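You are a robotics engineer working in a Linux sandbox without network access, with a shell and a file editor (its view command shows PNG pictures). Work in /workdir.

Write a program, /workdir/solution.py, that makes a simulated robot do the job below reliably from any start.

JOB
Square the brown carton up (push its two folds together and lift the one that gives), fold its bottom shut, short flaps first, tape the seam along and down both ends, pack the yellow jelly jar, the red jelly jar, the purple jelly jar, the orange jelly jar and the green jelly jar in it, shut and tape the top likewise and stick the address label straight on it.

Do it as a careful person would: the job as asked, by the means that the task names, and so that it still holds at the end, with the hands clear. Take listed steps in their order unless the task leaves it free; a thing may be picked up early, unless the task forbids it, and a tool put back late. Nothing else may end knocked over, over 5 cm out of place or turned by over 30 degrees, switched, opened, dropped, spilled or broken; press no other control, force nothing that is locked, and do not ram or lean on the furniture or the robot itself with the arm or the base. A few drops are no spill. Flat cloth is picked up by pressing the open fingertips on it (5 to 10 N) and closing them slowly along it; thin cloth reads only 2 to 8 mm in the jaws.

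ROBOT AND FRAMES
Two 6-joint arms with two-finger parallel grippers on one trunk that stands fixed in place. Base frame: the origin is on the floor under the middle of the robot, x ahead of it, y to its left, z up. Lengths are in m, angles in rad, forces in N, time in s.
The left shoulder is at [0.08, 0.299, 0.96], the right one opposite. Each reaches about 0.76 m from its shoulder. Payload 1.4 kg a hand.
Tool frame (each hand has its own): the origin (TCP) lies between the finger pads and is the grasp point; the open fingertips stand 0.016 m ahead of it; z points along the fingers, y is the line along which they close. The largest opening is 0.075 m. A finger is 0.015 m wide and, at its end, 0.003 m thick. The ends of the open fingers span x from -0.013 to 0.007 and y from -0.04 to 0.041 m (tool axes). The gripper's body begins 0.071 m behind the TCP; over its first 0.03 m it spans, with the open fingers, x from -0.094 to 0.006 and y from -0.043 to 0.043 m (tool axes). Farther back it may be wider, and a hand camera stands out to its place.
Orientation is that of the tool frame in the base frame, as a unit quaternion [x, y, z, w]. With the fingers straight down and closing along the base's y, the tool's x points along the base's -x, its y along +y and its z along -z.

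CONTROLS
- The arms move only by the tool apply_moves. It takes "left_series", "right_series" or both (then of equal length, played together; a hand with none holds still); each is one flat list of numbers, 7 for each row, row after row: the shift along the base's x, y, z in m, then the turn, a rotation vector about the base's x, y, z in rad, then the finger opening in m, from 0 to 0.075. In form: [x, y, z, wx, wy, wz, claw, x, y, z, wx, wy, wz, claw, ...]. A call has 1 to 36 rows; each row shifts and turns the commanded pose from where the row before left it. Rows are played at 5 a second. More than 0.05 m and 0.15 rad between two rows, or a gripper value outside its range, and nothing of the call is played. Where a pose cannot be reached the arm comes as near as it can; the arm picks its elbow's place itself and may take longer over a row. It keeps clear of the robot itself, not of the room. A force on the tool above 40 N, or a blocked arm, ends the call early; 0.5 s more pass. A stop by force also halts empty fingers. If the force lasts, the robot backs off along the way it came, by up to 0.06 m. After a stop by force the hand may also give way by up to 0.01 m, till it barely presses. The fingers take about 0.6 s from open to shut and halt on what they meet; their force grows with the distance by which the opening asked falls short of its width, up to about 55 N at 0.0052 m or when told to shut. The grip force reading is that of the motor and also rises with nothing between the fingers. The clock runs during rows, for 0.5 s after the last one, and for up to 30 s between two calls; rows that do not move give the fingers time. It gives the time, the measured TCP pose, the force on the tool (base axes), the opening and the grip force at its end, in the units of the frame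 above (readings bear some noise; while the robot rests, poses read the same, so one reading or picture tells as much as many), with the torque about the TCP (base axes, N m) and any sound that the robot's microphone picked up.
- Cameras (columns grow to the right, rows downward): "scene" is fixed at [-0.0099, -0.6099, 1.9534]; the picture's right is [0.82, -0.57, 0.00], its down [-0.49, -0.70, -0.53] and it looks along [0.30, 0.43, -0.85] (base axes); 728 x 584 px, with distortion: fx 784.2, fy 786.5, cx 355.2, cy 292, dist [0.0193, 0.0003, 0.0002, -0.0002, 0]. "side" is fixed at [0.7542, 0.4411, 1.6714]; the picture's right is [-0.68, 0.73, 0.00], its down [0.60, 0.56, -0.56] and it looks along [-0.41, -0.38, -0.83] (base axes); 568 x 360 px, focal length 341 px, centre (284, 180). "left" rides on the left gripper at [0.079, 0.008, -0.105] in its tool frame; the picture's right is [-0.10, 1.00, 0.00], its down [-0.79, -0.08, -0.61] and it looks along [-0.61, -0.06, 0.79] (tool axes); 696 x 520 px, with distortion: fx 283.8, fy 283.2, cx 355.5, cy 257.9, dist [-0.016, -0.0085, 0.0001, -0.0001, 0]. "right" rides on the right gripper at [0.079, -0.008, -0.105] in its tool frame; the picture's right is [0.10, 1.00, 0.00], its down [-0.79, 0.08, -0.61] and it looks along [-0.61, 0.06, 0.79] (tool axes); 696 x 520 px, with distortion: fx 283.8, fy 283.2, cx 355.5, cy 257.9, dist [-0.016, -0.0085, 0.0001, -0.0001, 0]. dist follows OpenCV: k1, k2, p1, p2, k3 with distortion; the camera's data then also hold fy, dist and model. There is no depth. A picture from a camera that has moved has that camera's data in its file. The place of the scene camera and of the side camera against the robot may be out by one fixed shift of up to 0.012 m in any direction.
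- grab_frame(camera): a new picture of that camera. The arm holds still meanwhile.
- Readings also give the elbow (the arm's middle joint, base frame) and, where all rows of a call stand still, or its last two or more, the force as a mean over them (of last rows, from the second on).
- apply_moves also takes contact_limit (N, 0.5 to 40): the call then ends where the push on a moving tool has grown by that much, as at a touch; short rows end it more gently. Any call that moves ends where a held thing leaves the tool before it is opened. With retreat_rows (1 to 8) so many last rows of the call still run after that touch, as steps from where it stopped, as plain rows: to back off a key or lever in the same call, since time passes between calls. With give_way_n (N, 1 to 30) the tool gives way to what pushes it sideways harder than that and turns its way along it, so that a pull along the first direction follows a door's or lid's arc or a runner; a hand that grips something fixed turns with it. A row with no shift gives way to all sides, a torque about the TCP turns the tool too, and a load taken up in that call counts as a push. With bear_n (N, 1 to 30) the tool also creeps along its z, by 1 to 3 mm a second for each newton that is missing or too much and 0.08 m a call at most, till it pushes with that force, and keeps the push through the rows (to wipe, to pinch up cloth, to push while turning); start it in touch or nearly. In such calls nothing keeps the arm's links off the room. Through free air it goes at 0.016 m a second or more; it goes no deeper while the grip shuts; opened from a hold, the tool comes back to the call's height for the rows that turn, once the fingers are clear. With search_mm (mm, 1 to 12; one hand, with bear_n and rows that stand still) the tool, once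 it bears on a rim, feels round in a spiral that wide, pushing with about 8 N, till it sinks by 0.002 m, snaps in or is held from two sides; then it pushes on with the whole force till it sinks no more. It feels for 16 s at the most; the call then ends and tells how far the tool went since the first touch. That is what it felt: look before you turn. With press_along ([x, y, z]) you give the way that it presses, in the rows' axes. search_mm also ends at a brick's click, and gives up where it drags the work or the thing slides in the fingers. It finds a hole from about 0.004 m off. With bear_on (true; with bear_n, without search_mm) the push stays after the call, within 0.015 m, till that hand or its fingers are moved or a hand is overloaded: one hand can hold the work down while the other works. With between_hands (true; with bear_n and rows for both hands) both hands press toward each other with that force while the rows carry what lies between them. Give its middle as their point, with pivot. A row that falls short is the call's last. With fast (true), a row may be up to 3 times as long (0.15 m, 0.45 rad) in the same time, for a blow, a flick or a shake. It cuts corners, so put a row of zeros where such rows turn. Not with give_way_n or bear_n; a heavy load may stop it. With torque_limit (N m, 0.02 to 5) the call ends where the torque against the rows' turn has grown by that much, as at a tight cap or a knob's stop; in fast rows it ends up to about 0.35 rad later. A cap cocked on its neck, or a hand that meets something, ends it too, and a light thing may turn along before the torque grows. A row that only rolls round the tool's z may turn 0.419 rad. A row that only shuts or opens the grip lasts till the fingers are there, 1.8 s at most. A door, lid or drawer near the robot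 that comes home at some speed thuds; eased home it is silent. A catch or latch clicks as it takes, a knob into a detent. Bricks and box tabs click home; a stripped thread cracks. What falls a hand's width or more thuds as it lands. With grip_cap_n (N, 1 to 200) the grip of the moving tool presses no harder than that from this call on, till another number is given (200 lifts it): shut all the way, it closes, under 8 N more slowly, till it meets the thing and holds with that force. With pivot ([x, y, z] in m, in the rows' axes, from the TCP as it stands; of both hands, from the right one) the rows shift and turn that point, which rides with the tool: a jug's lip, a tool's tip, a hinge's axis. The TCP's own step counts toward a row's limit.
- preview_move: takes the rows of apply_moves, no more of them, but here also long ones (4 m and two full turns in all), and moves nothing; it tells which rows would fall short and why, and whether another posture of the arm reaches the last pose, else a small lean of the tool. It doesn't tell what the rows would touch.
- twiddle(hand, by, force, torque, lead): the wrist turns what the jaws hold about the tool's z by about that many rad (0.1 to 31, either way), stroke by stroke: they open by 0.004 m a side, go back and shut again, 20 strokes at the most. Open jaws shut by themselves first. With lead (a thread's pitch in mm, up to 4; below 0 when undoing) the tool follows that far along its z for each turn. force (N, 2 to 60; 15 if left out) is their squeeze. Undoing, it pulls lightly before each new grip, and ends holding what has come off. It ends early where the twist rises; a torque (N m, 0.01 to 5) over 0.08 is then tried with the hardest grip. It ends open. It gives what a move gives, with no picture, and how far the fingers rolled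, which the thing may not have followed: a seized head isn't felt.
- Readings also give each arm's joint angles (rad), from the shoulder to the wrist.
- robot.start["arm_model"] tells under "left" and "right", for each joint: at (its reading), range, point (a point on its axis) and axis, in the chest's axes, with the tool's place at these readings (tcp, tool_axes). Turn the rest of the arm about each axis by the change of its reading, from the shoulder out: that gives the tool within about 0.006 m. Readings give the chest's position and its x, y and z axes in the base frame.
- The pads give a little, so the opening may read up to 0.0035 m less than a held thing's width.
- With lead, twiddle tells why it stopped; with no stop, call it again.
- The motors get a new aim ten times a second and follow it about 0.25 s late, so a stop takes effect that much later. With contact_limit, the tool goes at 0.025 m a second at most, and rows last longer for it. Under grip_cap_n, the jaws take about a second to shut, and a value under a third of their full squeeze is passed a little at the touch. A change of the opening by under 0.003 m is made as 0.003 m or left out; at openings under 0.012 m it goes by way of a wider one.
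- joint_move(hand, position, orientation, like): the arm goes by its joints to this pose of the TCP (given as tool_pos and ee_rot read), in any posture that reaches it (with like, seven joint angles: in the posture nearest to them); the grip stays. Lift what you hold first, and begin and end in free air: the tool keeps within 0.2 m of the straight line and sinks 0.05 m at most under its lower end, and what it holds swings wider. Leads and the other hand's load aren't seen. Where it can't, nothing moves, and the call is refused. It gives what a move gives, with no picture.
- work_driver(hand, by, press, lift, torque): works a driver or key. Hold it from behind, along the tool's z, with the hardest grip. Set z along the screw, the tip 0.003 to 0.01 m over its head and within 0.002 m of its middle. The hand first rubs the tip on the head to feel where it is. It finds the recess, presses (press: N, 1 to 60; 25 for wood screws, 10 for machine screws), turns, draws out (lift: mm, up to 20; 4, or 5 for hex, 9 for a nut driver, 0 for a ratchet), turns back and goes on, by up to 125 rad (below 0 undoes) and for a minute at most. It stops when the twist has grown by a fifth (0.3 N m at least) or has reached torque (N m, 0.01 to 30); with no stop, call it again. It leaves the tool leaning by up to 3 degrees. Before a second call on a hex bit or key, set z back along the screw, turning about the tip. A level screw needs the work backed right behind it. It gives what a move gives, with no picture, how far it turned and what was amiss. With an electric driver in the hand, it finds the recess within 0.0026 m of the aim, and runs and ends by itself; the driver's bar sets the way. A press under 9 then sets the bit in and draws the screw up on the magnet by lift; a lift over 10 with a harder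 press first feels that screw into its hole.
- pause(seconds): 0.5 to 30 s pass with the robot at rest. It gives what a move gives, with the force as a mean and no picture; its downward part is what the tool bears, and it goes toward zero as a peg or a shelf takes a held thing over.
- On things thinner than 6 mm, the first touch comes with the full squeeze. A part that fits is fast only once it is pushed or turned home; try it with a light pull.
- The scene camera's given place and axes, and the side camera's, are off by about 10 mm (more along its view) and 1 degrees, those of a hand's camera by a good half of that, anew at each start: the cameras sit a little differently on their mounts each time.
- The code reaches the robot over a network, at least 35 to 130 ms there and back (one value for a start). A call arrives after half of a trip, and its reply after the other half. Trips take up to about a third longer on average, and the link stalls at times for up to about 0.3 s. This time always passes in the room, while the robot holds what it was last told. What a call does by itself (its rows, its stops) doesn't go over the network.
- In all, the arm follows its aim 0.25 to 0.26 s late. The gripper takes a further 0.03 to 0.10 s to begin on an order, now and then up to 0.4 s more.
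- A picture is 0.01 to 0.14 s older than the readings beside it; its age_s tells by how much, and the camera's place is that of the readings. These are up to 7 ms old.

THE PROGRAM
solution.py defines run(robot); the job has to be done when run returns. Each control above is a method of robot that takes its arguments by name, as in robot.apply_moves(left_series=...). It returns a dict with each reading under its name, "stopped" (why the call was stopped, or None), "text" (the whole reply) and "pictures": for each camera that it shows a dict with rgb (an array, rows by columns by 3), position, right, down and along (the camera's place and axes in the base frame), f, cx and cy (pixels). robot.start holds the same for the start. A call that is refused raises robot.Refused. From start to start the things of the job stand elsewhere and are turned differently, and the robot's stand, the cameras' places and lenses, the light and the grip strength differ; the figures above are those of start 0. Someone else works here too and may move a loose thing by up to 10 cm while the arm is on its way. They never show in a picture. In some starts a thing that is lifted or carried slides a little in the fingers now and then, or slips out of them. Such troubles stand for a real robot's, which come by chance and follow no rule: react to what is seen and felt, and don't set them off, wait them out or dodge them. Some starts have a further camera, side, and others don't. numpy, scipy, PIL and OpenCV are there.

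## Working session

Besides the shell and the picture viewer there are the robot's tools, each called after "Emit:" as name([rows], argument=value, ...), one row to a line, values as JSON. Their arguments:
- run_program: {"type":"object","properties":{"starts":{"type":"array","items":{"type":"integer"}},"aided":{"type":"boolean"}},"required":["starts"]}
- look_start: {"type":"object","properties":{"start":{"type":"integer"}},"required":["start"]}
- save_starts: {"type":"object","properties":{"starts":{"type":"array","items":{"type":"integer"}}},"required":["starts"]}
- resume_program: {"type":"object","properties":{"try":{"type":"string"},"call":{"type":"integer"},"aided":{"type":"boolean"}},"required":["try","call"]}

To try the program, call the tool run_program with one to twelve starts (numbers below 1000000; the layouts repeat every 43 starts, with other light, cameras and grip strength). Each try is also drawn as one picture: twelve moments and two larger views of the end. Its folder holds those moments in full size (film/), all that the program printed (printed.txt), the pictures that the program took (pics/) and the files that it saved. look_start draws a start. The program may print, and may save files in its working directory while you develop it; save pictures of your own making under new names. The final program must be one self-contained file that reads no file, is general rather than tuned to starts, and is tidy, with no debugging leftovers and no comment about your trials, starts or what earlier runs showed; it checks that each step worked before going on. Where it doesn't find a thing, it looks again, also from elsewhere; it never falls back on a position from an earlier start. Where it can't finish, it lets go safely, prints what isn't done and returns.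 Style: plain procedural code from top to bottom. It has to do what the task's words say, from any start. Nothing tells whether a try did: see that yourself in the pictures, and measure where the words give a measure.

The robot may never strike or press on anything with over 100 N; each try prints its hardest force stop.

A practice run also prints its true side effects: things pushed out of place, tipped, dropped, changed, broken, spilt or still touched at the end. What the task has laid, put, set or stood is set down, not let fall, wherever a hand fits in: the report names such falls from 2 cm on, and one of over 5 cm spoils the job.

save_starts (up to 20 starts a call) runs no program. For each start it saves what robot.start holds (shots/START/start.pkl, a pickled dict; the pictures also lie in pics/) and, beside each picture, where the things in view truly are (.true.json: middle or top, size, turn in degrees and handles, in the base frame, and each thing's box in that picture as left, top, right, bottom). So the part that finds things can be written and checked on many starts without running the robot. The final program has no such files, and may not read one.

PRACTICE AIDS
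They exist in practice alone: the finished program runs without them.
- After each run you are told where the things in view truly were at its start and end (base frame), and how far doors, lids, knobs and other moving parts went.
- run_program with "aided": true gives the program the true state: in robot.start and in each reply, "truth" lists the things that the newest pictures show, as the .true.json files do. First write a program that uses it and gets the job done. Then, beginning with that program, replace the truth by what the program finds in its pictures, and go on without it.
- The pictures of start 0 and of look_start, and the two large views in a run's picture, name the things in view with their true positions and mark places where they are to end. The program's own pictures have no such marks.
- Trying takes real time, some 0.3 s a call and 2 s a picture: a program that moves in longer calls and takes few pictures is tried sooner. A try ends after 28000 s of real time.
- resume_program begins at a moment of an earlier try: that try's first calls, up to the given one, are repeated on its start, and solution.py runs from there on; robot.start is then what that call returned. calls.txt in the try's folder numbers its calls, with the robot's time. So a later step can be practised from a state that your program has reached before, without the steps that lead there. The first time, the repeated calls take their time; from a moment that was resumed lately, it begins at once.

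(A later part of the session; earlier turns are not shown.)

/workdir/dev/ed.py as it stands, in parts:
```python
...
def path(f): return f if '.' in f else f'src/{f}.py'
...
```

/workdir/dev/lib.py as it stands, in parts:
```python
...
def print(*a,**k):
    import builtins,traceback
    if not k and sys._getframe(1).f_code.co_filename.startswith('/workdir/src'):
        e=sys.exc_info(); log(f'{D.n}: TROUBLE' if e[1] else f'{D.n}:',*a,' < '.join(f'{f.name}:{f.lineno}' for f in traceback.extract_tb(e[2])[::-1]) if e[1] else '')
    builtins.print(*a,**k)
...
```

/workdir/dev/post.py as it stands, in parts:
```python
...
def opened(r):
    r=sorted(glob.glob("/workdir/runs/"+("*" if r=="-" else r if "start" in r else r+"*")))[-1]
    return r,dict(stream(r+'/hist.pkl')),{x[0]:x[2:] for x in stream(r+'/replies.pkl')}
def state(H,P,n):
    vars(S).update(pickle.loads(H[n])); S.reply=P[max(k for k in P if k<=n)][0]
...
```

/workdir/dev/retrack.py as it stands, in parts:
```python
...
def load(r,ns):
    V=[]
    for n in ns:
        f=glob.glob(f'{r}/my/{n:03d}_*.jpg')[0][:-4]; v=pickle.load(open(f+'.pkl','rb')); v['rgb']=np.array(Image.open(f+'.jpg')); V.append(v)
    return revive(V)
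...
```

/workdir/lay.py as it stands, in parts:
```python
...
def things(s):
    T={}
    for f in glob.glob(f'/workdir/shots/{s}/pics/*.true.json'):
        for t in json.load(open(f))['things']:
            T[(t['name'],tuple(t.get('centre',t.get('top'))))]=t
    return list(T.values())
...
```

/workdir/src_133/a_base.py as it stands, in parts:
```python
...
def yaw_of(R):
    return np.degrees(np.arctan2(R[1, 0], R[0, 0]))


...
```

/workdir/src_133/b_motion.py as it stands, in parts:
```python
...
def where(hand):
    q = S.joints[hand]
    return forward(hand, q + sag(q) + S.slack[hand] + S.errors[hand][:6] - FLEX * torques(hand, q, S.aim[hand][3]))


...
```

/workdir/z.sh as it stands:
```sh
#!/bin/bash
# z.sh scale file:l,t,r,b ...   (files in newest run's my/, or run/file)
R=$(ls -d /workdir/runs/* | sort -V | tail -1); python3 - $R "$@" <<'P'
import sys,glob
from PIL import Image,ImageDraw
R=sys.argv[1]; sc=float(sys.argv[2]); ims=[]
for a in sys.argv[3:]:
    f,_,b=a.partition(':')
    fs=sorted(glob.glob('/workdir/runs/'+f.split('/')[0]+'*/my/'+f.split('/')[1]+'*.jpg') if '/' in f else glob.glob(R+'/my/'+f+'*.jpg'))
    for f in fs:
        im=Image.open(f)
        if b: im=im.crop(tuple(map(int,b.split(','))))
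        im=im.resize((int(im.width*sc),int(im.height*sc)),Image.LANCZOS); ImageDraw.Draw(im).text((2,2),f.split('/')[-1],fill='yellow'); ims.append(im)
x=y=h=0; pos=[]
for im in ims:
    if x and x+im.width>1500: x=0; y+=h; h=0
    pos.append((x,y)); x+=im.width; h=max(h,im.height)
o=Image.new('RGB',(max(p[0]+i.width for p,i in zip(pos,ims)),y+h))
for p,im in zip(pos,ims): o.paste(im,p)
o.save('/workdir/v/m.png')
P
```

View /workdir/v/m.png

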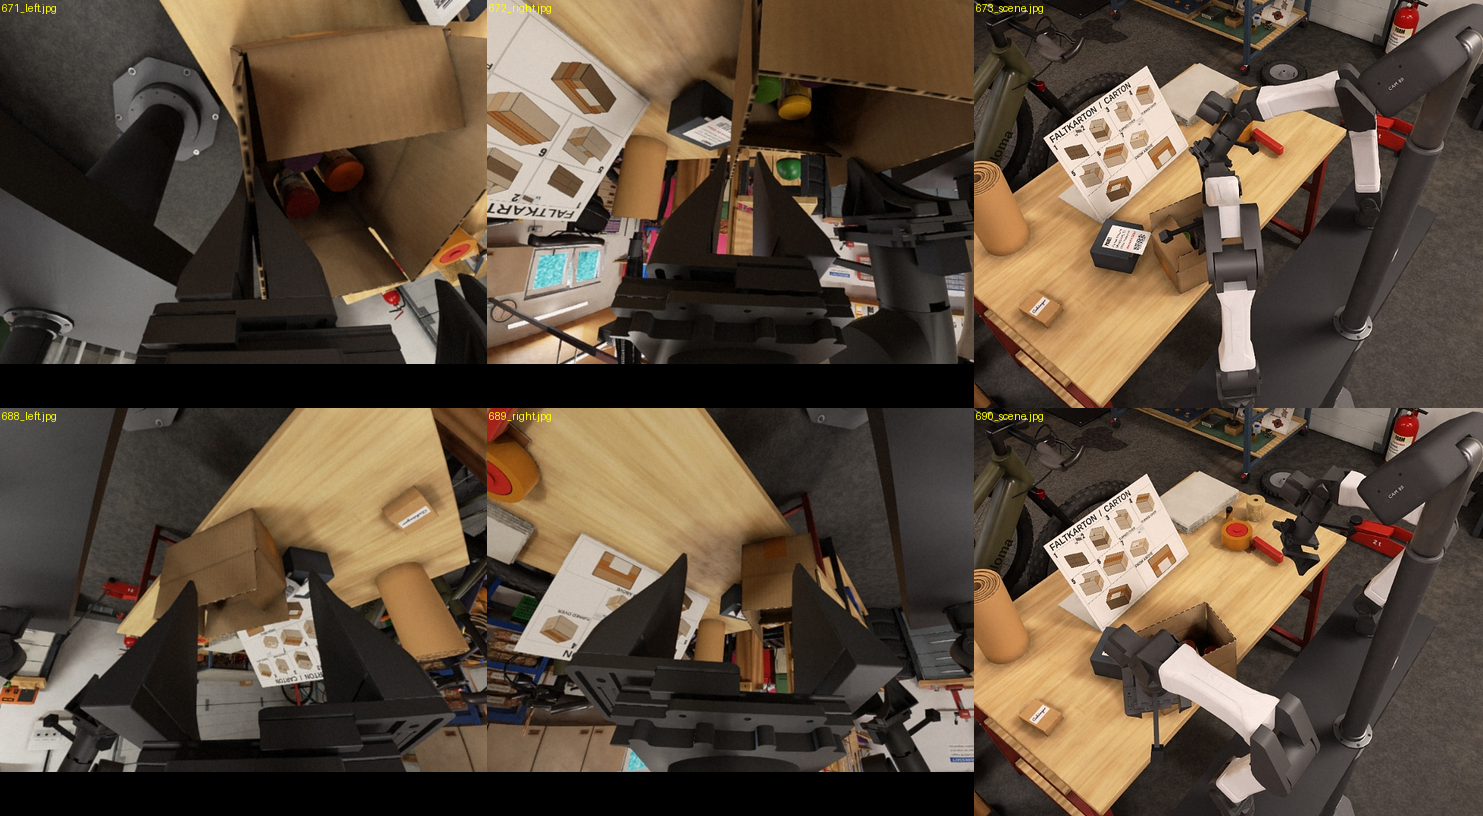

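```bash
cd /workdir; grep -n "def tsum" -A14 dev/lib.py; cat > /tmp/t.py <<'E'
import sys; sys.path.insert(0,'/workdir/dev')
from post import *
r,H,P=opened('133_start115')
state(H,P,640)
print([t for t in S.reply['truth'] if 'carton' in t.get('name','')][:12] if isinstance(S.reply.get('truth'),list) else S.reply.get('truth'))
E
python3 /tmp/t.py | cut -c1-2500; python3 dev/post.py 133_start115 440 468 | cut -c1-200;  python3 dev/post.py 133_start115 632 661 | cut -c1-200
```

```text
12:def tsum():
13-    o={''.join(w[0] for w in t['name'].split()[2:4]):t['now'] for t in S.reply.get('truth',[]) if 'now' in t}
14-    return ' '.join(f'{k}{v:.0f}' for k,v in sorted(o.items()) if k not in('bw','lw') and (abs(v)>2 or k=='rw'))
15-def cerr(b):
16-    "model minus truth: middle (mm, carton axes), yaw, skew, true tilt"
17-    t=truth('brown carton')
18-    if not t or not hasattr(S,'t2m') or 'centre' not in t[0]: return None
19-    c=t2m(t[0]['centre']); k=min((6,9),key=lambda k:np.linalg.norm(b.boxes[k][0]-c))
20-    w={x['name'].split()[2]:x['now'] for x in S.reply['truth'] if x['name'].endswith(' wall')}
21-    sk=w.get('right',w.get('left',180-w.get('back',180-b.skew))); sk=sk if k==6 and (b.skew-90)*(sk-90)>-50 or b.skew<60 else 180-sk if b.under>45 else sk
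22-    dy=(b.yaw-t[0]['yaw']-np.degrees(rotvec(S.t2m[0])[2])+90)%180-90; A=rot_z(-rad(dy))@b.axes
23-    mid=c+(1 if k==6 else -1)*A@vec(HALF_WIDTH*np.cos(rad(sk)),HALF_WIDTH*np.sin(rad(sk))+CARD/2,0)+A[:,2]*WALL/2
24-    return np.r_[(b.middle-mid)@b.axes*1000,dy,b.skew-sk,t[0]['tilt']]
25-def terr(b):
26-    e=cerr(b)
[{'name': 'brown carton', 'centre': [0.47, -0.027, 0.792], 'size': [0.22, 0.101, 0.004], 'yaw': -113.0, 'tilt': 90, 'foot_top_z': [0.742, 0.843]}, {'name': 'brown carton inside', 'top': [0.4, 0.003, 0.748], 'size': [0.208, 0.138], 'yaw': -113.0}, {'name': 'brown carton front top flap', 'centre': [0.469, -0.027, 0.881], 'handles': [[0.468, -0.027, 0.911]], 'moves': 'turns', 'axis': [-0.39, -0.92, 0.0], 'pivot': [0.47, -0.027, 0.843], 'now': 1.7, 'shut_open': [90.0, 0.0]}, {'name': 'brown carton right top flap', 'centre': [0.356, -0.101, 0.877], 'handles': [[0.356, -0.101, 0.907]], 'moves': 'turns', 'axis': [-0.93, 0.37, 0.0], 'pivot': [0.355, -0.102, 0.839], 'now': 0.6, 'shut_open': [90.0, 0.0]}, {'name': 'brown carton back top flap', 'centre': [0.328, 0.03, 0.881], 'handles': [[0.328, 0.03, 0.911]], 'moves': 'turns', 'axis': [0.39, 0.92, 0.0], 'pivot': [0.328, 0.03, 0.843], 'now': 0.2, 'shut_open': [90.0, 0.0]}, {'name': 'brown carton left top flap', 'centre': [0.443, 0.105, 0.877], 'handles': [[0.443, 0.105, 0.907]], 'moves': 'turns', 'axis': [0.93, -0.37, 0.0], 'pivot': [0.443, 0.104, 0.839], 'now': -0.6, 'shut_open': [90.0, 0.0]}, {'name': 'brown carton right wall', 'centre': [0.355, -0.102, 0.792], 'moves': 'turns', 'axis': [0.0, 0.0, -1.0], 'pivot': [0.426, -0.128, 0.792], 'now': 89.0, 'shut_open': [90.0, 0.0]}, {'name': 'brown carton front bottom flap', 'centre': [0.435, -0.013, 0.742], 'handles': [[0.422, 0.032, 0.742]], 'moves': 'turns', 'axis': [0.39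, 0.92, 0.0], 'pivot': [0.47, -0.027, 0.742], 'now': 90.1, 'shut_open': [90.0, 0.0]}, {'name': 'brown carton right bottom flap', 'centre': [0.37, -0.066, 0.746], 'handles': [[0.403, -0.048, 0.745]], 'moves': 'turns', 'axis': [0.93, -0.37, 0.0], 'pivot': [0.355, -0.102, 0.746], 'now': 89.7, 'shut_open': [90.0, 0.0]}, {'name': 'brown carton back wall', 'centre': [0.328, 0.03, 0.792], 'moves': 'turns', 'axis': [0.0, 0.0, -1.0], 'pivot': [0.287, -0.072, 0.792], 'now': 91.0, 'shut_open': [90.0, 0.0]}]
444 travel L[-110 381 255] e[2 -3 0] r1 F[1 1 0] o75 R[-84 64 169] e[0 1 2] r1 F[0 -2 4] o50 | err[-2 1 1] y-0.0 s-1 t180 fb90 rb90 rw89
448 stand_up R[-50 96 151] e[-3 0 0] r0 F[-1 0 3] o50 | err[-2 5 2] y0.7 s-1 t180 fb90 rb90 rw89
449 stand_up R[-45 104 178] e[3 7 19] r4 F[1 2 0] o3 | err[4 -1 6] y1.7 s-1 t175 fb90 ft-10 rb90 rw89
450 stand_up R[-47 100 181] e[1 4 10] r2 F[1 2 -1] o2 | err[1 -1 3] y1.7 s-1 t173 fb90 ft-9 rb90 rw89
451 stand_up R[85 64 214] e[7 0 54] r6 F[-5 -10 15] o3 | err[-13 42 48] y21.7 s-1 t90 fb90 ft3 rb90 rw89
452 settle R[94 60 205] e[17 -4 46] r7 F[-6 -13 21] o3 | err[-14 43 54] y22.7 s-1 t81 fb90 ft14 rb90 rw89
453 settle R[97 60 208] e[19 -4 48] r7 F[-6 -14 19] o3 | err[-13 44 54] y22.7 s-1 t79 fb90 ft16 rb90 rw89
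454 settle R[97 61 206] e[19 -3 47] r7 F[-8 -15 18] o3 | err[-12 44 55] y22.7 s-1 t78 fb90 ft17 rb90 rw89
455 settle R[98 61 208] e[20 -3 48] r7 F[-6 -13 18] o3 | err[-12 44 55] y22.7 s-1 t77 fb90 ft18 rb90 rw89
456 settle R[99 61 208] e[21 -3 48] r8 F[-6 -13 19] o3 | err[-12 44 57] y23.7 s-1 t76 fb90 ft20 rb90 rw89
457 stand_up R[-5 70 53] e[-19 -6 7] r4 F[-2 2 10] o2 | err[28 21 -6] y-2.7 s-1 t76 fb90 ft15 rb90 rw89
465 ease R[5 52 54] e[-16 -4 8] r3 F[-2 -1 1] o2 | err[18 36 -5] y-1.5 s6 t78 bb90 ft13 rw89
466 let_go_of_fl R[14 53 50] e[-6 -3 4] r1 F[0 -2 0] o20 | err[8 24 3] y-5.5 s6 t90 bb90 ft6 rw89
467 let_go_of_fl R[62 54 97] e[-3 -2 -2] r0 F[-1 -1 -1] o20 | err[8 24 3] y-5.5 s-1 t90 bb90 ft6 rw89
468 travel R[297 -21 152] e[-4 1 1] r0 F[-1 1 0] o75 | err[8 24 3] y-5.5 s-1 t90 ft6 lb90 rw89
632 travel L[-219 -187 149] e[1 1 -1] r0 F[0 0 0] o75 R[306 -28 150] e[-2 0 0] r0 F[2 -1 -1] o75 | err[-1 -2 3] y0.4 s-1 t90 ft6 rb90 rw89
633 travel R[50 75 85] e[3 -1 0] r1 F[0 0 1] o40 | err[-1 -2 3] y0.4 s-1 t90 fb90 ft6 rb90 rw89
634 pinch_flap R[17 76 47] e[2 -1 0] r1 F[2 -3 -1] o40 | err[-1 -2 3] y0.4 s-1 t90 fb90 ft6 rb90 rw89
635 close R[15 77 48] e[1 1 1] r0 F[1 -1 0] o2 | err[-1 -2 3] y0.4 s-1 t90 fb90 rb90 rw89
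636 draw_into_pl R[30 83 47] e[-8 3 -1] r1 F[-3 2 0] o2 | err[-9 -10 3] y5.4 s-1 t90 fb90 ft2 rb90 rw89
637 settle R[37 83 48] e[-2 4 0] r1 F[-3 1 -1] o2 | err[-13 -12 3] y7.4 s-1 t90 fb90 ft2 rb90 rw89
638 settle R[37 84 48] e[-1 4 0] r1 F[-5 2 -1] o2 | err[-13 -12 3] y7.4 s-1 t90 fb90 ft2 rb90 rw89
639 settle R[39 82 48] e[0 3 0] r1 F[-2 1 -3] o3 | err[-15 -10 3] y7.4 s-1 t90 fb90 rb90 rw89
640 settle R[39 82 48] e[0 3 1] r1 F[-2 1 -4] o3 | err[-15 -10 3] y7.4 s-1 t90 fb90 rb90 rw89
641 settle | err[1 -6 3] y1.3 s-1 t90 fb90 rb90 rw89
646 travel L[-143 38 55] e[-1 -1 -1] r0 F[0 -3 0] o0 | err[0 -1 3] y0.1 s0 t90 fb90 rw89
651 fold L[-119 42 54] e[-4 3 -2] r1 F[-2 1 0] o0 | err[0 -2 3] y0.4 s0 t90 fb90 lb90 rw89
652 fold L[-86 39 52] e[4 0 -1] r1 F[-4 0 2] o0 R[14 75 48] e[0 1 0] r0 F[2 1 -4] o3 | err[0 -1 3] y0.4 s0 t90 fb90 lb90 lt32 rw89
653 fold L[-63 36 36] e[5 -3 -3] r2 F[-2 0 3] o0 | err[0 -1 3] y0.4 s0 t90 lb90 lt56 rw89
654 fold L[-51 35 12] e[2 -4 -5] r2 F[-1 0 3] o0 R[14 75 48] e[0 2 0] r0 F[1 -2 -4] o3 | err[0 -1 3] y0.4 s0 t90 fb90 lb90 lt79
655 fold L[-52 36 -15] e[-2 -3 -6] r1 F[1 0 5] o0 | err[0 -1 3] y0.4 s0 t90 fb90 lb90 lt104
656 unfold L[-79 20 42] e[2 0 -5] r1 F[1 -4 0] o0 | err[0 -1 3] y0.4 s0 t90 lb90 lt52 rw89
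657 bend_left_fl L[-79 23 93] e[2 3 -5] r0 F[0 2 -1] o0 | err[0 -1 3] y0.4 s0 t90 fb90 lt52 rb90 rw89
```

```bash
cd /workdir; sed -n 96,105p runs/133_start115/log.txt | cut -c1-200; ./z.sh 0.7 133_start115/445 133_start115/446 133_start115/447 133_start115/459 133_start115/460 133_start115/461; cat src/f_find.py | sed -n 1,80p
```

```text
424: STEP 3 turning the carton over 628 859
430: see 0.46 (0.407,0.004) t0 y-113 s89 [90 90 90 90] | err[0 -1 2] y0.0 s-0 t90 bb90 fb90 lb90 rb90 rw89
443: see 0.67 (0.389,-0.000) t3 y-91 s90 [0 0 0 0] | err[-2 4 1] y-0.0 s-1 t180 fb90 lb90 rb90 rw89
447: see 0.63 (0.388,-0.000) t3 y-91 s90 [ 0 2 0 -1] | err[-2 5 2] y0.7 s-1 t180 fb90 rb90 rw89
447: place 0.4 -0.004999999999999996 -113
461: see 0.35 (0.414,-0.000) t0 y-111 s95 [-3 2 8 8] | err[19 32 -6] y-1.1 s4 t76 bb90 ft15 rw89
464: see 0.38 (0.421,-0.008) t-0 y-113 s97 [-4 3 18 14] | err[22 41 -6] y-2.5 s6 t76 bb90 ft15 rw89
464: see 0.24 (0.393,0.005) t-1 y-116 s92 [ 3 5 14 3] | err[24 -59 14] y-5.9 s3 t76 bb90 ft15 rw89
464: see 0.34 (0.437,-0.021) t0 y-111 s98 [89 90 96 72] | err[32 60 67] y-0.9 s9 t76 bb90 ft15 rw89
468: STEP 4 packing the yellow jar 704 949


# ---------------------------------------------------------------- finding the things

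TABLE_LOW, TABLE_HIGH = (0.2, -0.8), (0.8, 0.72)
# Rows of hue, its tolerance, least and most saturation, least and most brightness; glare makes a lid pale.
COLOURS = {"yellow": [(48, 9, 0.5, 1.2, 0.35, 1.2)], "red": [(-2, 15, 0.3, 1.2, 0.15, 1.2), (-2, 8, 0.15, 1.2, 0.6, 1.2)],
           "purple": [(-62, 48, 0.15, 1.2, 0.08, 0.75)], "orange": [(27, 9, 0.53, 1.2, 0.4, 1.2), (23, 8, 0.15, 1.2, 0.75, 1.2)],
           "green": [(95, 30, 0.2, 1.2, 0.15, 1.2)], "brown": [(37, 20, 0.14, 0.65, 0.3, 1.2)],
           "white": [(0, 400, -1, 0.17, 0.55, 1.2)], "dark": [(0, 400, -1, 1.2, -1, 0.42)]}


def colour_match(rgb, name):
    h, s, v = cv2.split(cv2.cvtColor(rgb / 255, cv2.COLOR_RGB2HSV))
    margins = [[(tolerance - abs((h - hue + 180) % 360 - 180)) / 4, (s - pale) / 0.1, (vivid - s) / 0.1, (v - dim) / 0.1, (bright - v) / 0.1]
               for hue, tolerance, pale, vivid, dim, bright in COLOURS[name]]
    return np.clip(0.5 + np.min(margins, axis=1).max(0), 0, 1)


def colour_layer(views, points, name):
    """How many of the views that show each point give it that colour, as a share."""
    total, count = 0, 0.3
    for view in views:
        pixels, shown = project(view, points)
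        total, count = total + shown * colour_match(sample(view["smooth"], pixels), name), count + shown
    return total / count


def edge_layer(views, points):
    """How much of an edge the views agree on at each point, from 0 to 1."""
    top = consensus(views, points)
    slope = np.linalg.norm([ndimage.gaussian_filter(top, (0.8, 0.8, 0), order=o) for o in ((1, 0, 0), (0, 1, 0))], axis=(0, 3))
    return ndimage.gaussian_filter(slope ** 2 / (slope ** 2 + 4), 0.8)


def weighted(points, total):
    return np.column_stack([points[:, :2], np.full(len(points), total / len(points))])


def patch(x0, x1, y0, y1):
    return grid((x0 + 0.001, y0 + 0.001), (x1, y1), 0, 0.002).reshape(-1, 3)


def ring(x, y, inner, outer):
    points = patch(-outer, outer, -outer, outer)
    distance = np.linalg.norm(points, axis=1)
    return points[(distance >= inner) & (distance <= outer)] + (x, y, 0)


def window(near, z):
    return grid(*((TABLE_LOW, TABLE_HIGH) if near is None else (near[:2] - 0.3, near[:2] + 0.3)), z, 0.002)


# The tape gun's frame: origin in the roller's middle, x away from the handle, y toward the roll, z along the roller.
# A jar's origin is in its foot; the label's is in its middle, with x toward the feeder's back.
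GUN, LABEL, JARS = "tape gun", "address label", ("yellow", "red", "purple", "orange", "green")
ROLL, HANDLE = vec(-0.102, 0.0596, 0), (vec(-0.226, 0.0335, 0), np.eye(3), vec(0.063, 0.009, 0.0145))
JAR_RADIUS, JAR_HEIGHT, LABEL_HALF = 0.025, 0.065, vec(0.057, 0.038, 0)


def kind(height, edges, boxes, layer, patterns, yaws, spread, nudges=()):
    """How a thing lies on the table, its edges and body, and the colours that it shows from above at the layer's height."""
    return SimpleNamespace(height=height, edges=edges, boxes=boxes, layer=layer, patterns=patterns, yaws=yaws, spread=spread, nudges=nudges)


FEEDER_RIM = np.vstack([patch(-0.025, 0.075, 0.042, 0.056), patch(-0.025, 0.075, -0.056, -0.042), patch(0.062, 0.078, -0.042, 0.042)])
KINDS = {name: kind(0, [circle(EZ * JAR_HEIGHT, 0.0234), circle(EZ * 0.0525, 0.0234)], drum(EZ * JAR_HEIGHT / 2, 0.024, JAR_HEIGHT / 2), 0.064,
                    {name: [weighted(ring(0, 0, 0, 0.023), 0.8), weighted(ring(0, 0, 0.028, 0.038), -0.55)],
                     "edge": [weighted(ring(0, 0, 0.021, 0.026), 0.6), weighted(ring(0, 0, 0, 0.016), -0.6)]}, [0], (0.005, 0.005, 0.001, 0.01))
         for name in JARS}
KINDS[GUN] = kind(0.029, [circle(ROLL + s * 0.025 * EZ, r, n) for s in (-1, 1) for r, n in ((0.053, 36), (0.0366, 24))]
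                  + [circle(s * 0.025 * EZ, 0.011, 12) for s in (-1, 1)] + [box_edges([HANDLE], 3)],
                  [HANDLE] + drum(ROLL, 0.053, 0.025) + drum(0 * EZ, 0.011, 0.025), 0.05,
                  {"red": [weighted(ring(*ROLL[:2], 0, 0.034), 0.5), weighted(ring(*ROLL[:2], 0.04, 0.05), -0.4),
                           weighted(patch(-0.28, -0.17, 0.024, 0.042), 0.5), weighted(patch(-0.28, -0.17, -0.001, 0.011), -0.2),
                           weighted(patch(-0.28, -0.17, 0.055, 0.067), -0.2)]}, np.arange(-60, 61, 2), (0.01, 0.01, 0.002, 3),
                  [(ROLL - rot_z(rad(a)) @ ROLL, a) for a in (-8, -4, 4, 8)])
KINDS[LABEL] = kind(0.075, [box_edges([(0 * EZ, np.eye(3), LABEL_HALF)])], [(vec(0.026, 0, -0.039), np.eye(3), vec(0.059, 0.06, 0.036))], 0.075,
                    {"white": [weighted(patch(-0.055, 0.055, -0.036, 0.036), 0.6), weighted(FEEDER_RIM, -0.3)], "dark": [weighted(FEEDER_RIM, 0.4)]},
                    np.arange(-70, 71, 2), (0.01, 0.01, 0.002, 3), [(0.006 * d, 0) for d in (EX, -EX, EY, -EY)])
```

View /workdir/v/m.png

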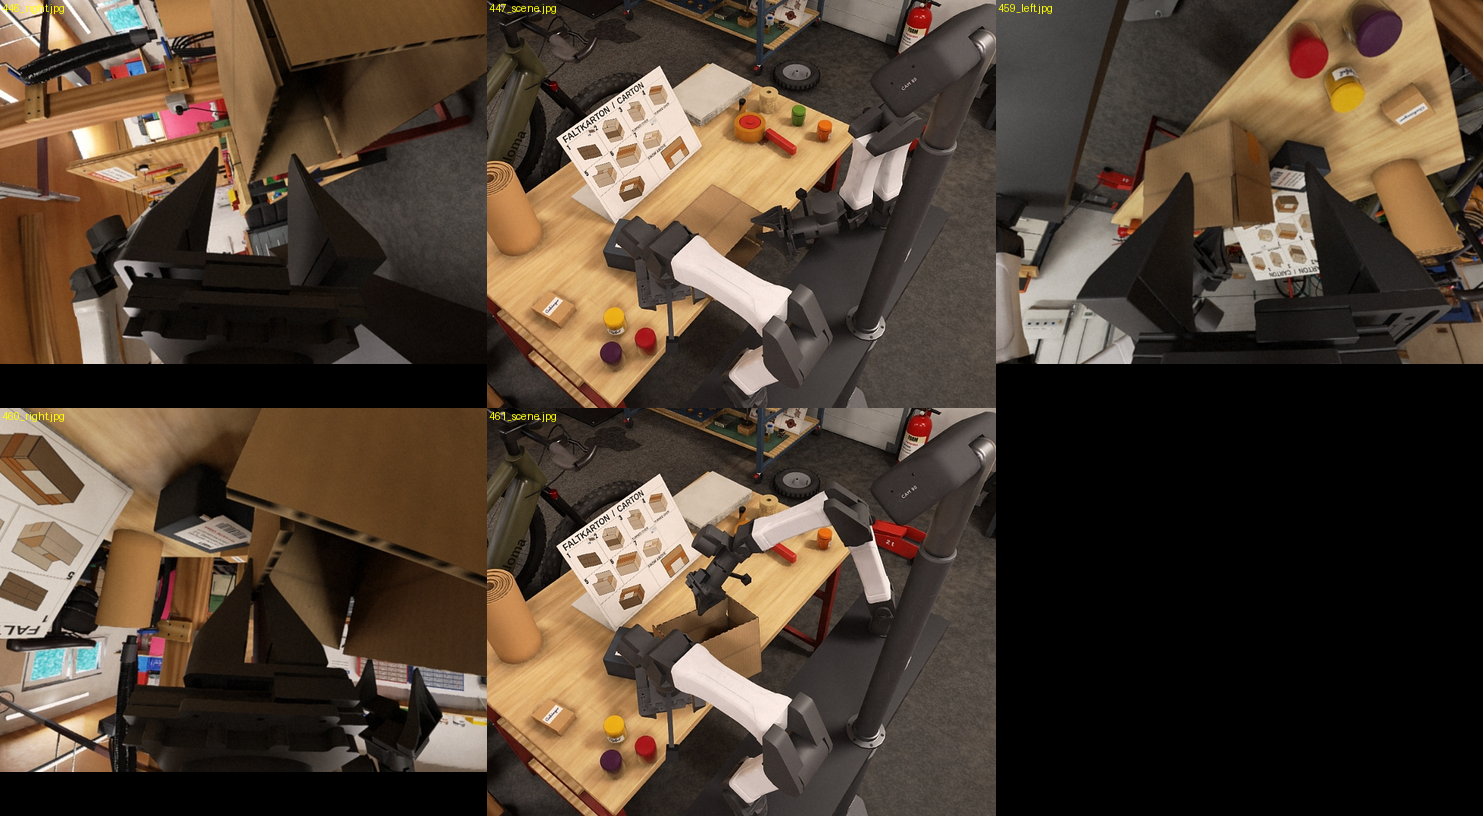

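```bash
cd /workdir; cat > /tmp/t.py <<'E'
import sys; sys.path.insert(0,'/workdir/dev')
from post import *
r,H,P=opened('133_start115')
for n in [41,137,424,430,443,450,451,452,456,457,466,468]:
    state(H,P,n)
    print(n,[(t['name'][-9:],t.get('centre'),t.get('yaw'),t.get('tilt')) for t in S.reply['truth'] if t['name'] in('brown carton',LABEL) or 'feeder' in t['name']], where(RIGHT)[0].round(3), S.aim[RIGHT][0].round(3), S.joints[RIGHT].round(2), S.reply['stopped'])
print(S.things[LABEL].p, yaw_of(S.things[LABEL].R), S.t2m)
E
python3 /tmp/t.py | cut -c1-300; sed -n 1,28p runs/133_start115/log.txt | cut -c1-200
```

```text
41 [('ess label', [0.562, 0.119, 0.815], -66.0, 0), ('el feeder', [0.586, 0.129, 0.777], -66.0, 0)] [ 0.28  -0.279  1.002] [ 0.28  -0.28   1.001] [ 0.05 -0.33  1.99  1.2   0.26 -0.71] None
137 [('wn carton', [0.369, 0.083, 0.87], -109.0, 91), ('ess label', [0.562, 0.119, 0.815], -66.0, 0)] [ 0.454 -0.073  0.976] [ 0.452 -0.073  0.967] [ 0.48  0.45  1.3   0.98  0.37 -0.7 ] None
424 [('wn carton', [0.33, 0.042, 0.866], -112.0, 90), ('ess label', [0.562, 0.119, 0.815], -66.0, 0)] [ 0.28  -0.277  1.003] [ 0.28  -0.28   1.002] [ 0.05 -0.34  2.    1.19  0.28 -0.72] None
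430 [('wn carton', [0.33, 0.042, 0.866], -112.0, 90), ('ess label', [0.562, 0.119, 0.815], -66.0, 0)] [ 0.296 -0.131  0.894] [ 0.296 -0.131  0.893] [ 0.5  -0.5   2.91 -0.24  0.02  1.14] None
443 [('wn carton', [0.434, 0.007, 0.895], -90.0, 180), ('ess label', [0.562, 0.119, 0.815], -66.0, 0)] [ 0.279 -0.279  1.003] [ 0.28  -0.28   1.002] [ 0.04 -0.34  1.99  1.2   0.28 -0.71] None
450 [('wn carton', [0.435, 0.009, 0.901], -91.0, 173), ('ess label', [0.562, 0.119, 0.815], -66.0, 0)] [ 0.33  -0.021  0.92 ] [ 0.329 -0.024  0.911] [ 1.05  0.19  2.79 -1.18 -0.3  -1.28] None
451 [('wn carton', [0.477, -0.022, 0.858], -111.0, 90), ('ess label', [0.562, 0.119, 0.815], -66.0, 0)] [ 0.468 -0.058  0.961] [ 0.461 -0.057  0.908] [ 0.44  0.33  1.62  0.52  0.49 -0.59] None
452 [('wn carton', [0.483, -0.024, 0.857], -112.0, 81), ('ess label', [0.562, 0.119, 0.815], -66.0, 0)] [ 0.477 -0.062  0.952] [ 0.461 -0.057  0.908] [ 0.43  0.35  1.64  0.47  0.47 -0.6 ] None
456 [('wn carton', [0.485, -0.022, 0.856], -113.0, 76), ('ess label', [0.563, 0.119, 0.816], -66.0, 0)] [ 0.481 -0.061  0.954] [ 0.461 -0.057  0.908] [ 0.43  0.35  1.64  0.46  0.46 -0.6 ] None
457 [('wn carton', [0.457, 0.013, 0.801], -109.0, 76), ('ess label', [0.563, 0.119, 0.815], -66.0, 0)] [ 0.463 -0.038  0.901] [ 0.461 -0.057  0.895] [ 0.48  0.44  1.7   0.38  0.49 -0.59] None
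466 [('wn carton', [0.469, -0.003, 0.792], -106.0, 90), ('ess label', [0.563, 0.119, 0.815], -66.0, 0)] [ 0.461 -0.051  0.899] [ 0.461 -0.057  0.895] [ 0.46  0.44  1.69  0.43  0.47 -0.59] None
468 [('wn carton', [0.469, -0.003, 0.792], -106.0, 90), ('ess label', [0.563, 0.119, 0.815], -66.0, 0)] [ 0.283 -0.277  1.004] [ 0.28  -0.28   1.002] [ 0.05 -0.33  1.99  1.19  0.28 -0.72] None
[0.573 0.107 0.805] 22.61897470711821 (array([[ 1.   ,  0.023,  0.   ],
       [-0.023,  1.   ,  0.   ],
       [ 0.   ,  0.   ,  1.   ]]), array([ 0.007,  0.001, -0.009]))
/workdir/runs/133_start115 af33eecd
0: STEP 0 finding the things 0 0
40: survey 0.68 0.89 1.12 0.94 1.17 1.2 1.21 1.18 0.71 [-2 0 0 -4 2 -1] [-1 0 0 -1 -1 0]
40: t2m resid [1. 1. 1. 2. 1. 1.]
40: STEP 1 squaring the carton up 62 183
40: park red left 0 [0.37 0.31 0.731] 0.7879024491619628
44: red 1.01 0.83
44: thing red [1 -1 0]
53: down [ 1. 0.8 -2.4] [0. 0.1 1.8] [3 1 -1]
56: park yellow left 0 [0.47 0.31 0.731] 1
60: yellow 1.08 1.03
60: thing yellow [2 0 0]
70: down [-3.4 0.3 -2.9] [-0.5 0.4 -1. ] [2 1 -1]
73: slide [ 0. 0. -10.] 0.85
79: see 0.68 (0.467,-0.207) t1 y-103 s2 [0 0 0 0] | err[0 0 2] y-0.2 s0 t0 rw2
88: see 0.66 (0.469,-0.207) t3 y-112 s2 [0 0 0 0] | err[0 2 2] y-0.5 s0 t0 rw2
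88: slide [0. 0. 0.] 1.1
94: see 0.67 (0.472,-0.205) t1 y-112 s2 [0 0 0 0] | err[-3 1 1] y-0.5 s-0 t0
99: lip 14.28234050876409 [-70.7 85.1 7.2]
104: see 0.62 (0.474,-0.208) t2 y-112 s2 [0 0 0 0] | err[0 3 0] y0.2 s-0 t0
109: fold [ -65.6 -108.8 96.6] [ 0.1 -8. -0.1] rb4
110: fold [-64.7 51.3 141.2] [-2.3 -1.8 1.8] rb2
118: see 0.68 (0.483,-0.188) t2 y-112 s44 [ 2 -1 -1 -3] | err[-1 2 1] y-0.2 s-1 t0 rw45
118: see 0.43 (0.474,-0.208) t-2 y-109 s2 [1 1 2 1] | err[20 -52 3] y3.2 s-43 t0 rw45
123: see 0.67 (0.482,-0.189) t2 y-112 s45 [ 0 -1 0 -4] | err[0 2 2] y-0.2 s-0 t0 rw45
123: place 0.42711812313029485 0.01879692340664867 -110
137: see 0.52 (0.417,0.011) t0 y-111 s52 [-3 5 6 -3] | err[0 -1 -2] y-0.2 s-0 t91 bb3 rw52
137: STEP 2 shutting and taping the bottom 204 332
```

```bash
cd /workdir; sed -n 1,16p runs/133_start95/log.txt | cut -c1-200; ./z.sh 1 133_start95/040 133_start95/043 133_start95/044; ls runs/133_start95/my | grep jpg | sed -n 17,30p | tr '\n' ' '; cat > /tmp/t.py <<'E'
import json,glob
for k in range(43):
    f=sorted(glob.glob(f'/workdir/shots/{k}/pics/*scene.true.json'))
    T=json.load(open(f[0])); T=T if isinstance(T,list) else T.get('things',T)
    o={t['name']:t for t in T}
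    g=lambda n:(lambda t:'(%.2f,%.2f)'%tuple((t.get('centre') or t.get('top'))[:2]) if t else '-')(o.get(n))
    print(k,'label',g('address label'),o.get('address label',{}).get('yaw'),'gun',g('tape gun'),*[c[0]+g(c+' jelly jar') for c in 'yellow red purple orange green'.split()],'box',g('brown carton'),o.get('brown carton',{}).get('yaw'))
E
python3 /tmp/t.py
```

```text
/workdir/runs/133_start95 753fa0d9
0: STEP 0 finding the things 0 0
40: survey 0.69 0.96 1.05 1.19 1.06 1.17 1.07 0.93 0.78 [ 0 0 0 1 3 -1] [ 1 0 0 -1 0 2]
40: t2m resid [2. 2. 1. 1. 1. 1.]
40: STEP 1 squaring the carton up 63 175
40: park yellow left 48 [0.395 0.358 0.734] 1
44: yellow 0.68 0.44
44: thing yellow [3 -1 0]
44: TROUBLE square carton: the yellow jar cannot be gripped grip_on:38 < approach:65 < take_jar:41 < park_jar:108 < clear_the_way:125 < square_carton:72 < persist:61
54: see 0.73 (0.461,0.001) t1 y-89 s2 [0 0 0 0] | err[2 1 2] y-0.6 s0 t0 rw2
54: TROUBLE square carton: the yellow jar cannot be moved park_jar:105 < clear_the_way:125 < square_carton:72 < persist:61
64: see 0.73 (0.461,0.001) t1 y-89 s2 [0 0 0 0] | err[2 1 2] y-0.7 s0 t0 rw2
64: TROUBLE square carton: the yellow jar cannot be moved park_jar:105 < clear_the_way:125 < square_carton:72 < persist:61
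74: see 0.72 (0.460,0.002) t1 y-89 s2 [0 0 0 0] | err[1 1 2] y-0.7 s0 t0 rw2
74: TROUBLE square carton: the yellow jar cannot be moved park_jar:105 < clear_the_way:125 < square_carton:72 < persist:61
84: see 0.73 (0.461,0.002) t1 y-89 s2 [0 0 0 0] | err[1 1 1] y-0.6 s0 t0 rw2
035_left.jpg 036_right.jpg 040_scene.jpg 043_left.jpg 044_scene.jpg 052_left.jpg 053_right.jpg 054_scene.jpg 062_left.jpg 063_right.jpg 064_scene.jpg 072_left.jpg 073_right.jpg 074_scene.jpg 0 label (0.54,0.30) -89.0 gun - y- r- p- o- g- box (0.47,0.10) -99.0
1 label (0.64,0.14) -79.0 gun - y- r- p- o- g- box (0.48,-0.12) -62.0
2 label (0.59,0.30) -90.0 gun - y- r- p- o- g- box (0.49,0.09) -90.0
3 label (0.59,0.26) -90.0 gun - y- r- p- o- g- box (0.49,0.04) -90.0
4 label (0.58,0.34) -92.0 gun - y- r- p- o- g- box (0.42,0.07) -65.0
5 label (0.64,0.35) -88.0 gun - y- r- p- o- g- box (0.47,0.03) -111.0
6 label (0.59,0.35) -90.0 gun - y- r- p- o- g- box - None
7 label (0.61,0.33) -79.0 gun - y- r- p- o- g- box (0.46,0.07) -74.0
8 label (0.59,0.26) -90.0 gun - y- r- p- o- g- box (0.49,0.04) -90.0
9 label (0.51,0.27) -99.0 gun - y- r- p- o- g- box (0.51,0.07) -89.0
10 label (0.58,0.34) -86.0 gun - y- r- p- o- g- box (0.47,0.05) -96.0
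11 label (0.64,0.22) -62.0 gun - y- r- p- o- g- box (0.45,-0.09) -65.0
12 label (0.58,0.32) -110.0 gun - y- r- p- o- g- box (0.43,0.08) -85.0
13 label (0.59,0.20) -90.0 gun - y- r- p- o- g- box (0.49,-0.01) -90.0
14 label (0.62,0.24) -85.0 gun - y- r- p- o- g- box (0.49,0.06) -78.0
15 label (0.62,0.34) -102.0 gun - y- r- p- o- g- box (0.43,0.07) -77.0
16 label (0.55,0.33) -123.0 gun - y- r- p- o- g- box (0.49,0.06) -64.0
17 label (0.54,0.30) -90.0 gun - y- r- p- o- g- box (0.45,0.09) -90.0
18 label (0.58,0.27) -75.0 gun - y- r- p- o- g- box (0.48,0.06) -101.0
19 label (0.54,0.20) -90.0 gun - y- r- p- o- g- box (0.45,-0.01) -90.0
20 label (0.59,0.26) -90.0 gun - y- r- p- o- g- box (0.49,0.04) -90.0
21 label (0.59,0.15) -90.0 gun - y- r- p- o- g- box (0.49,-0.07) -90.0
22 label (0.65,0.36) -88.0 gun - y- r- p- o- g- box (0.48,0.11) -85.0
23 label (0.59,0.25) -95.0 gun - y- r- p- o- g- box (0.41,0.16) -70.0
24 label (0.59,0.29) -86.0 gun - y- r- p- o- g- box - None
25 label (0.62,0.29) -100.0 gun - y- r- p- o- g- box (0.47,0.06) -102.0
26 label (0.62,0.27) -103.0 gun - y- r- p- o- g- box (0.45,0.04) -92.0
27 label (0.53,0.32) -92.0 gun - y- r- p- o- g- box (0.46,0.02) -60.0
28 label (0.59,0.20) -90.0 gun - y- r- p- o- g- box (0.49,-0.01) -90.0
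29 label (0.56,0.12) -66.0 gun - y- r- p- o- g- box (0.53,-0.13) -101.0
30 label (0.64,0.39) -103.0 gun - y- r- p- o- g- box (0.48,0.19) -96.0
31 label (0.61,0.34) -70.0 gun - y- r- p- o- g- box (0.47,0.13) -62.0
32 label (0.58,0.34) -98.0 gun - y- r- p- o- g- box (0.43,0.06) -68.0
33 label (0.59,0.26) -90.0 gun - y- r- p- o- g- box (0.49,0.04) -90.0
34 label (0.58,0.36) -96.0 gun - y- r- p- o- g- box (0.40,0.05) -109.0
35 label (0.61,0.16) -92.0 gun - y- r- p- o- g- box (0.44,-0.12) -90.0
36 label (0.62,0.19) -95.0 gun - y- r- p- o- g- box (0.44,-0.06) -80.0
37 label (0.56,0.35) -103.0 gun - y- r- p- o- g- box (0.46,0.07) -96.0
38 label (0.59,0.35) -90.0 gun - y- r- p- o- g- box - None
39 label (0.60,0.28) -108.0 gun - y- r- p- o- g- box (0.50,0.06) -71.0
40 label (0.63,0.34) -89.0 gun - y- r- p- o- g- box (0.47,0.12) -67.0
41 label (0.59,0.30) -90.0 gun - y- r- p- o- g- box (0.49,0.09) -90.0
42 label (0.62,0.23) -94.0 gun - y- r- p- o- g- box (0.48,-0.05) -81.0
```

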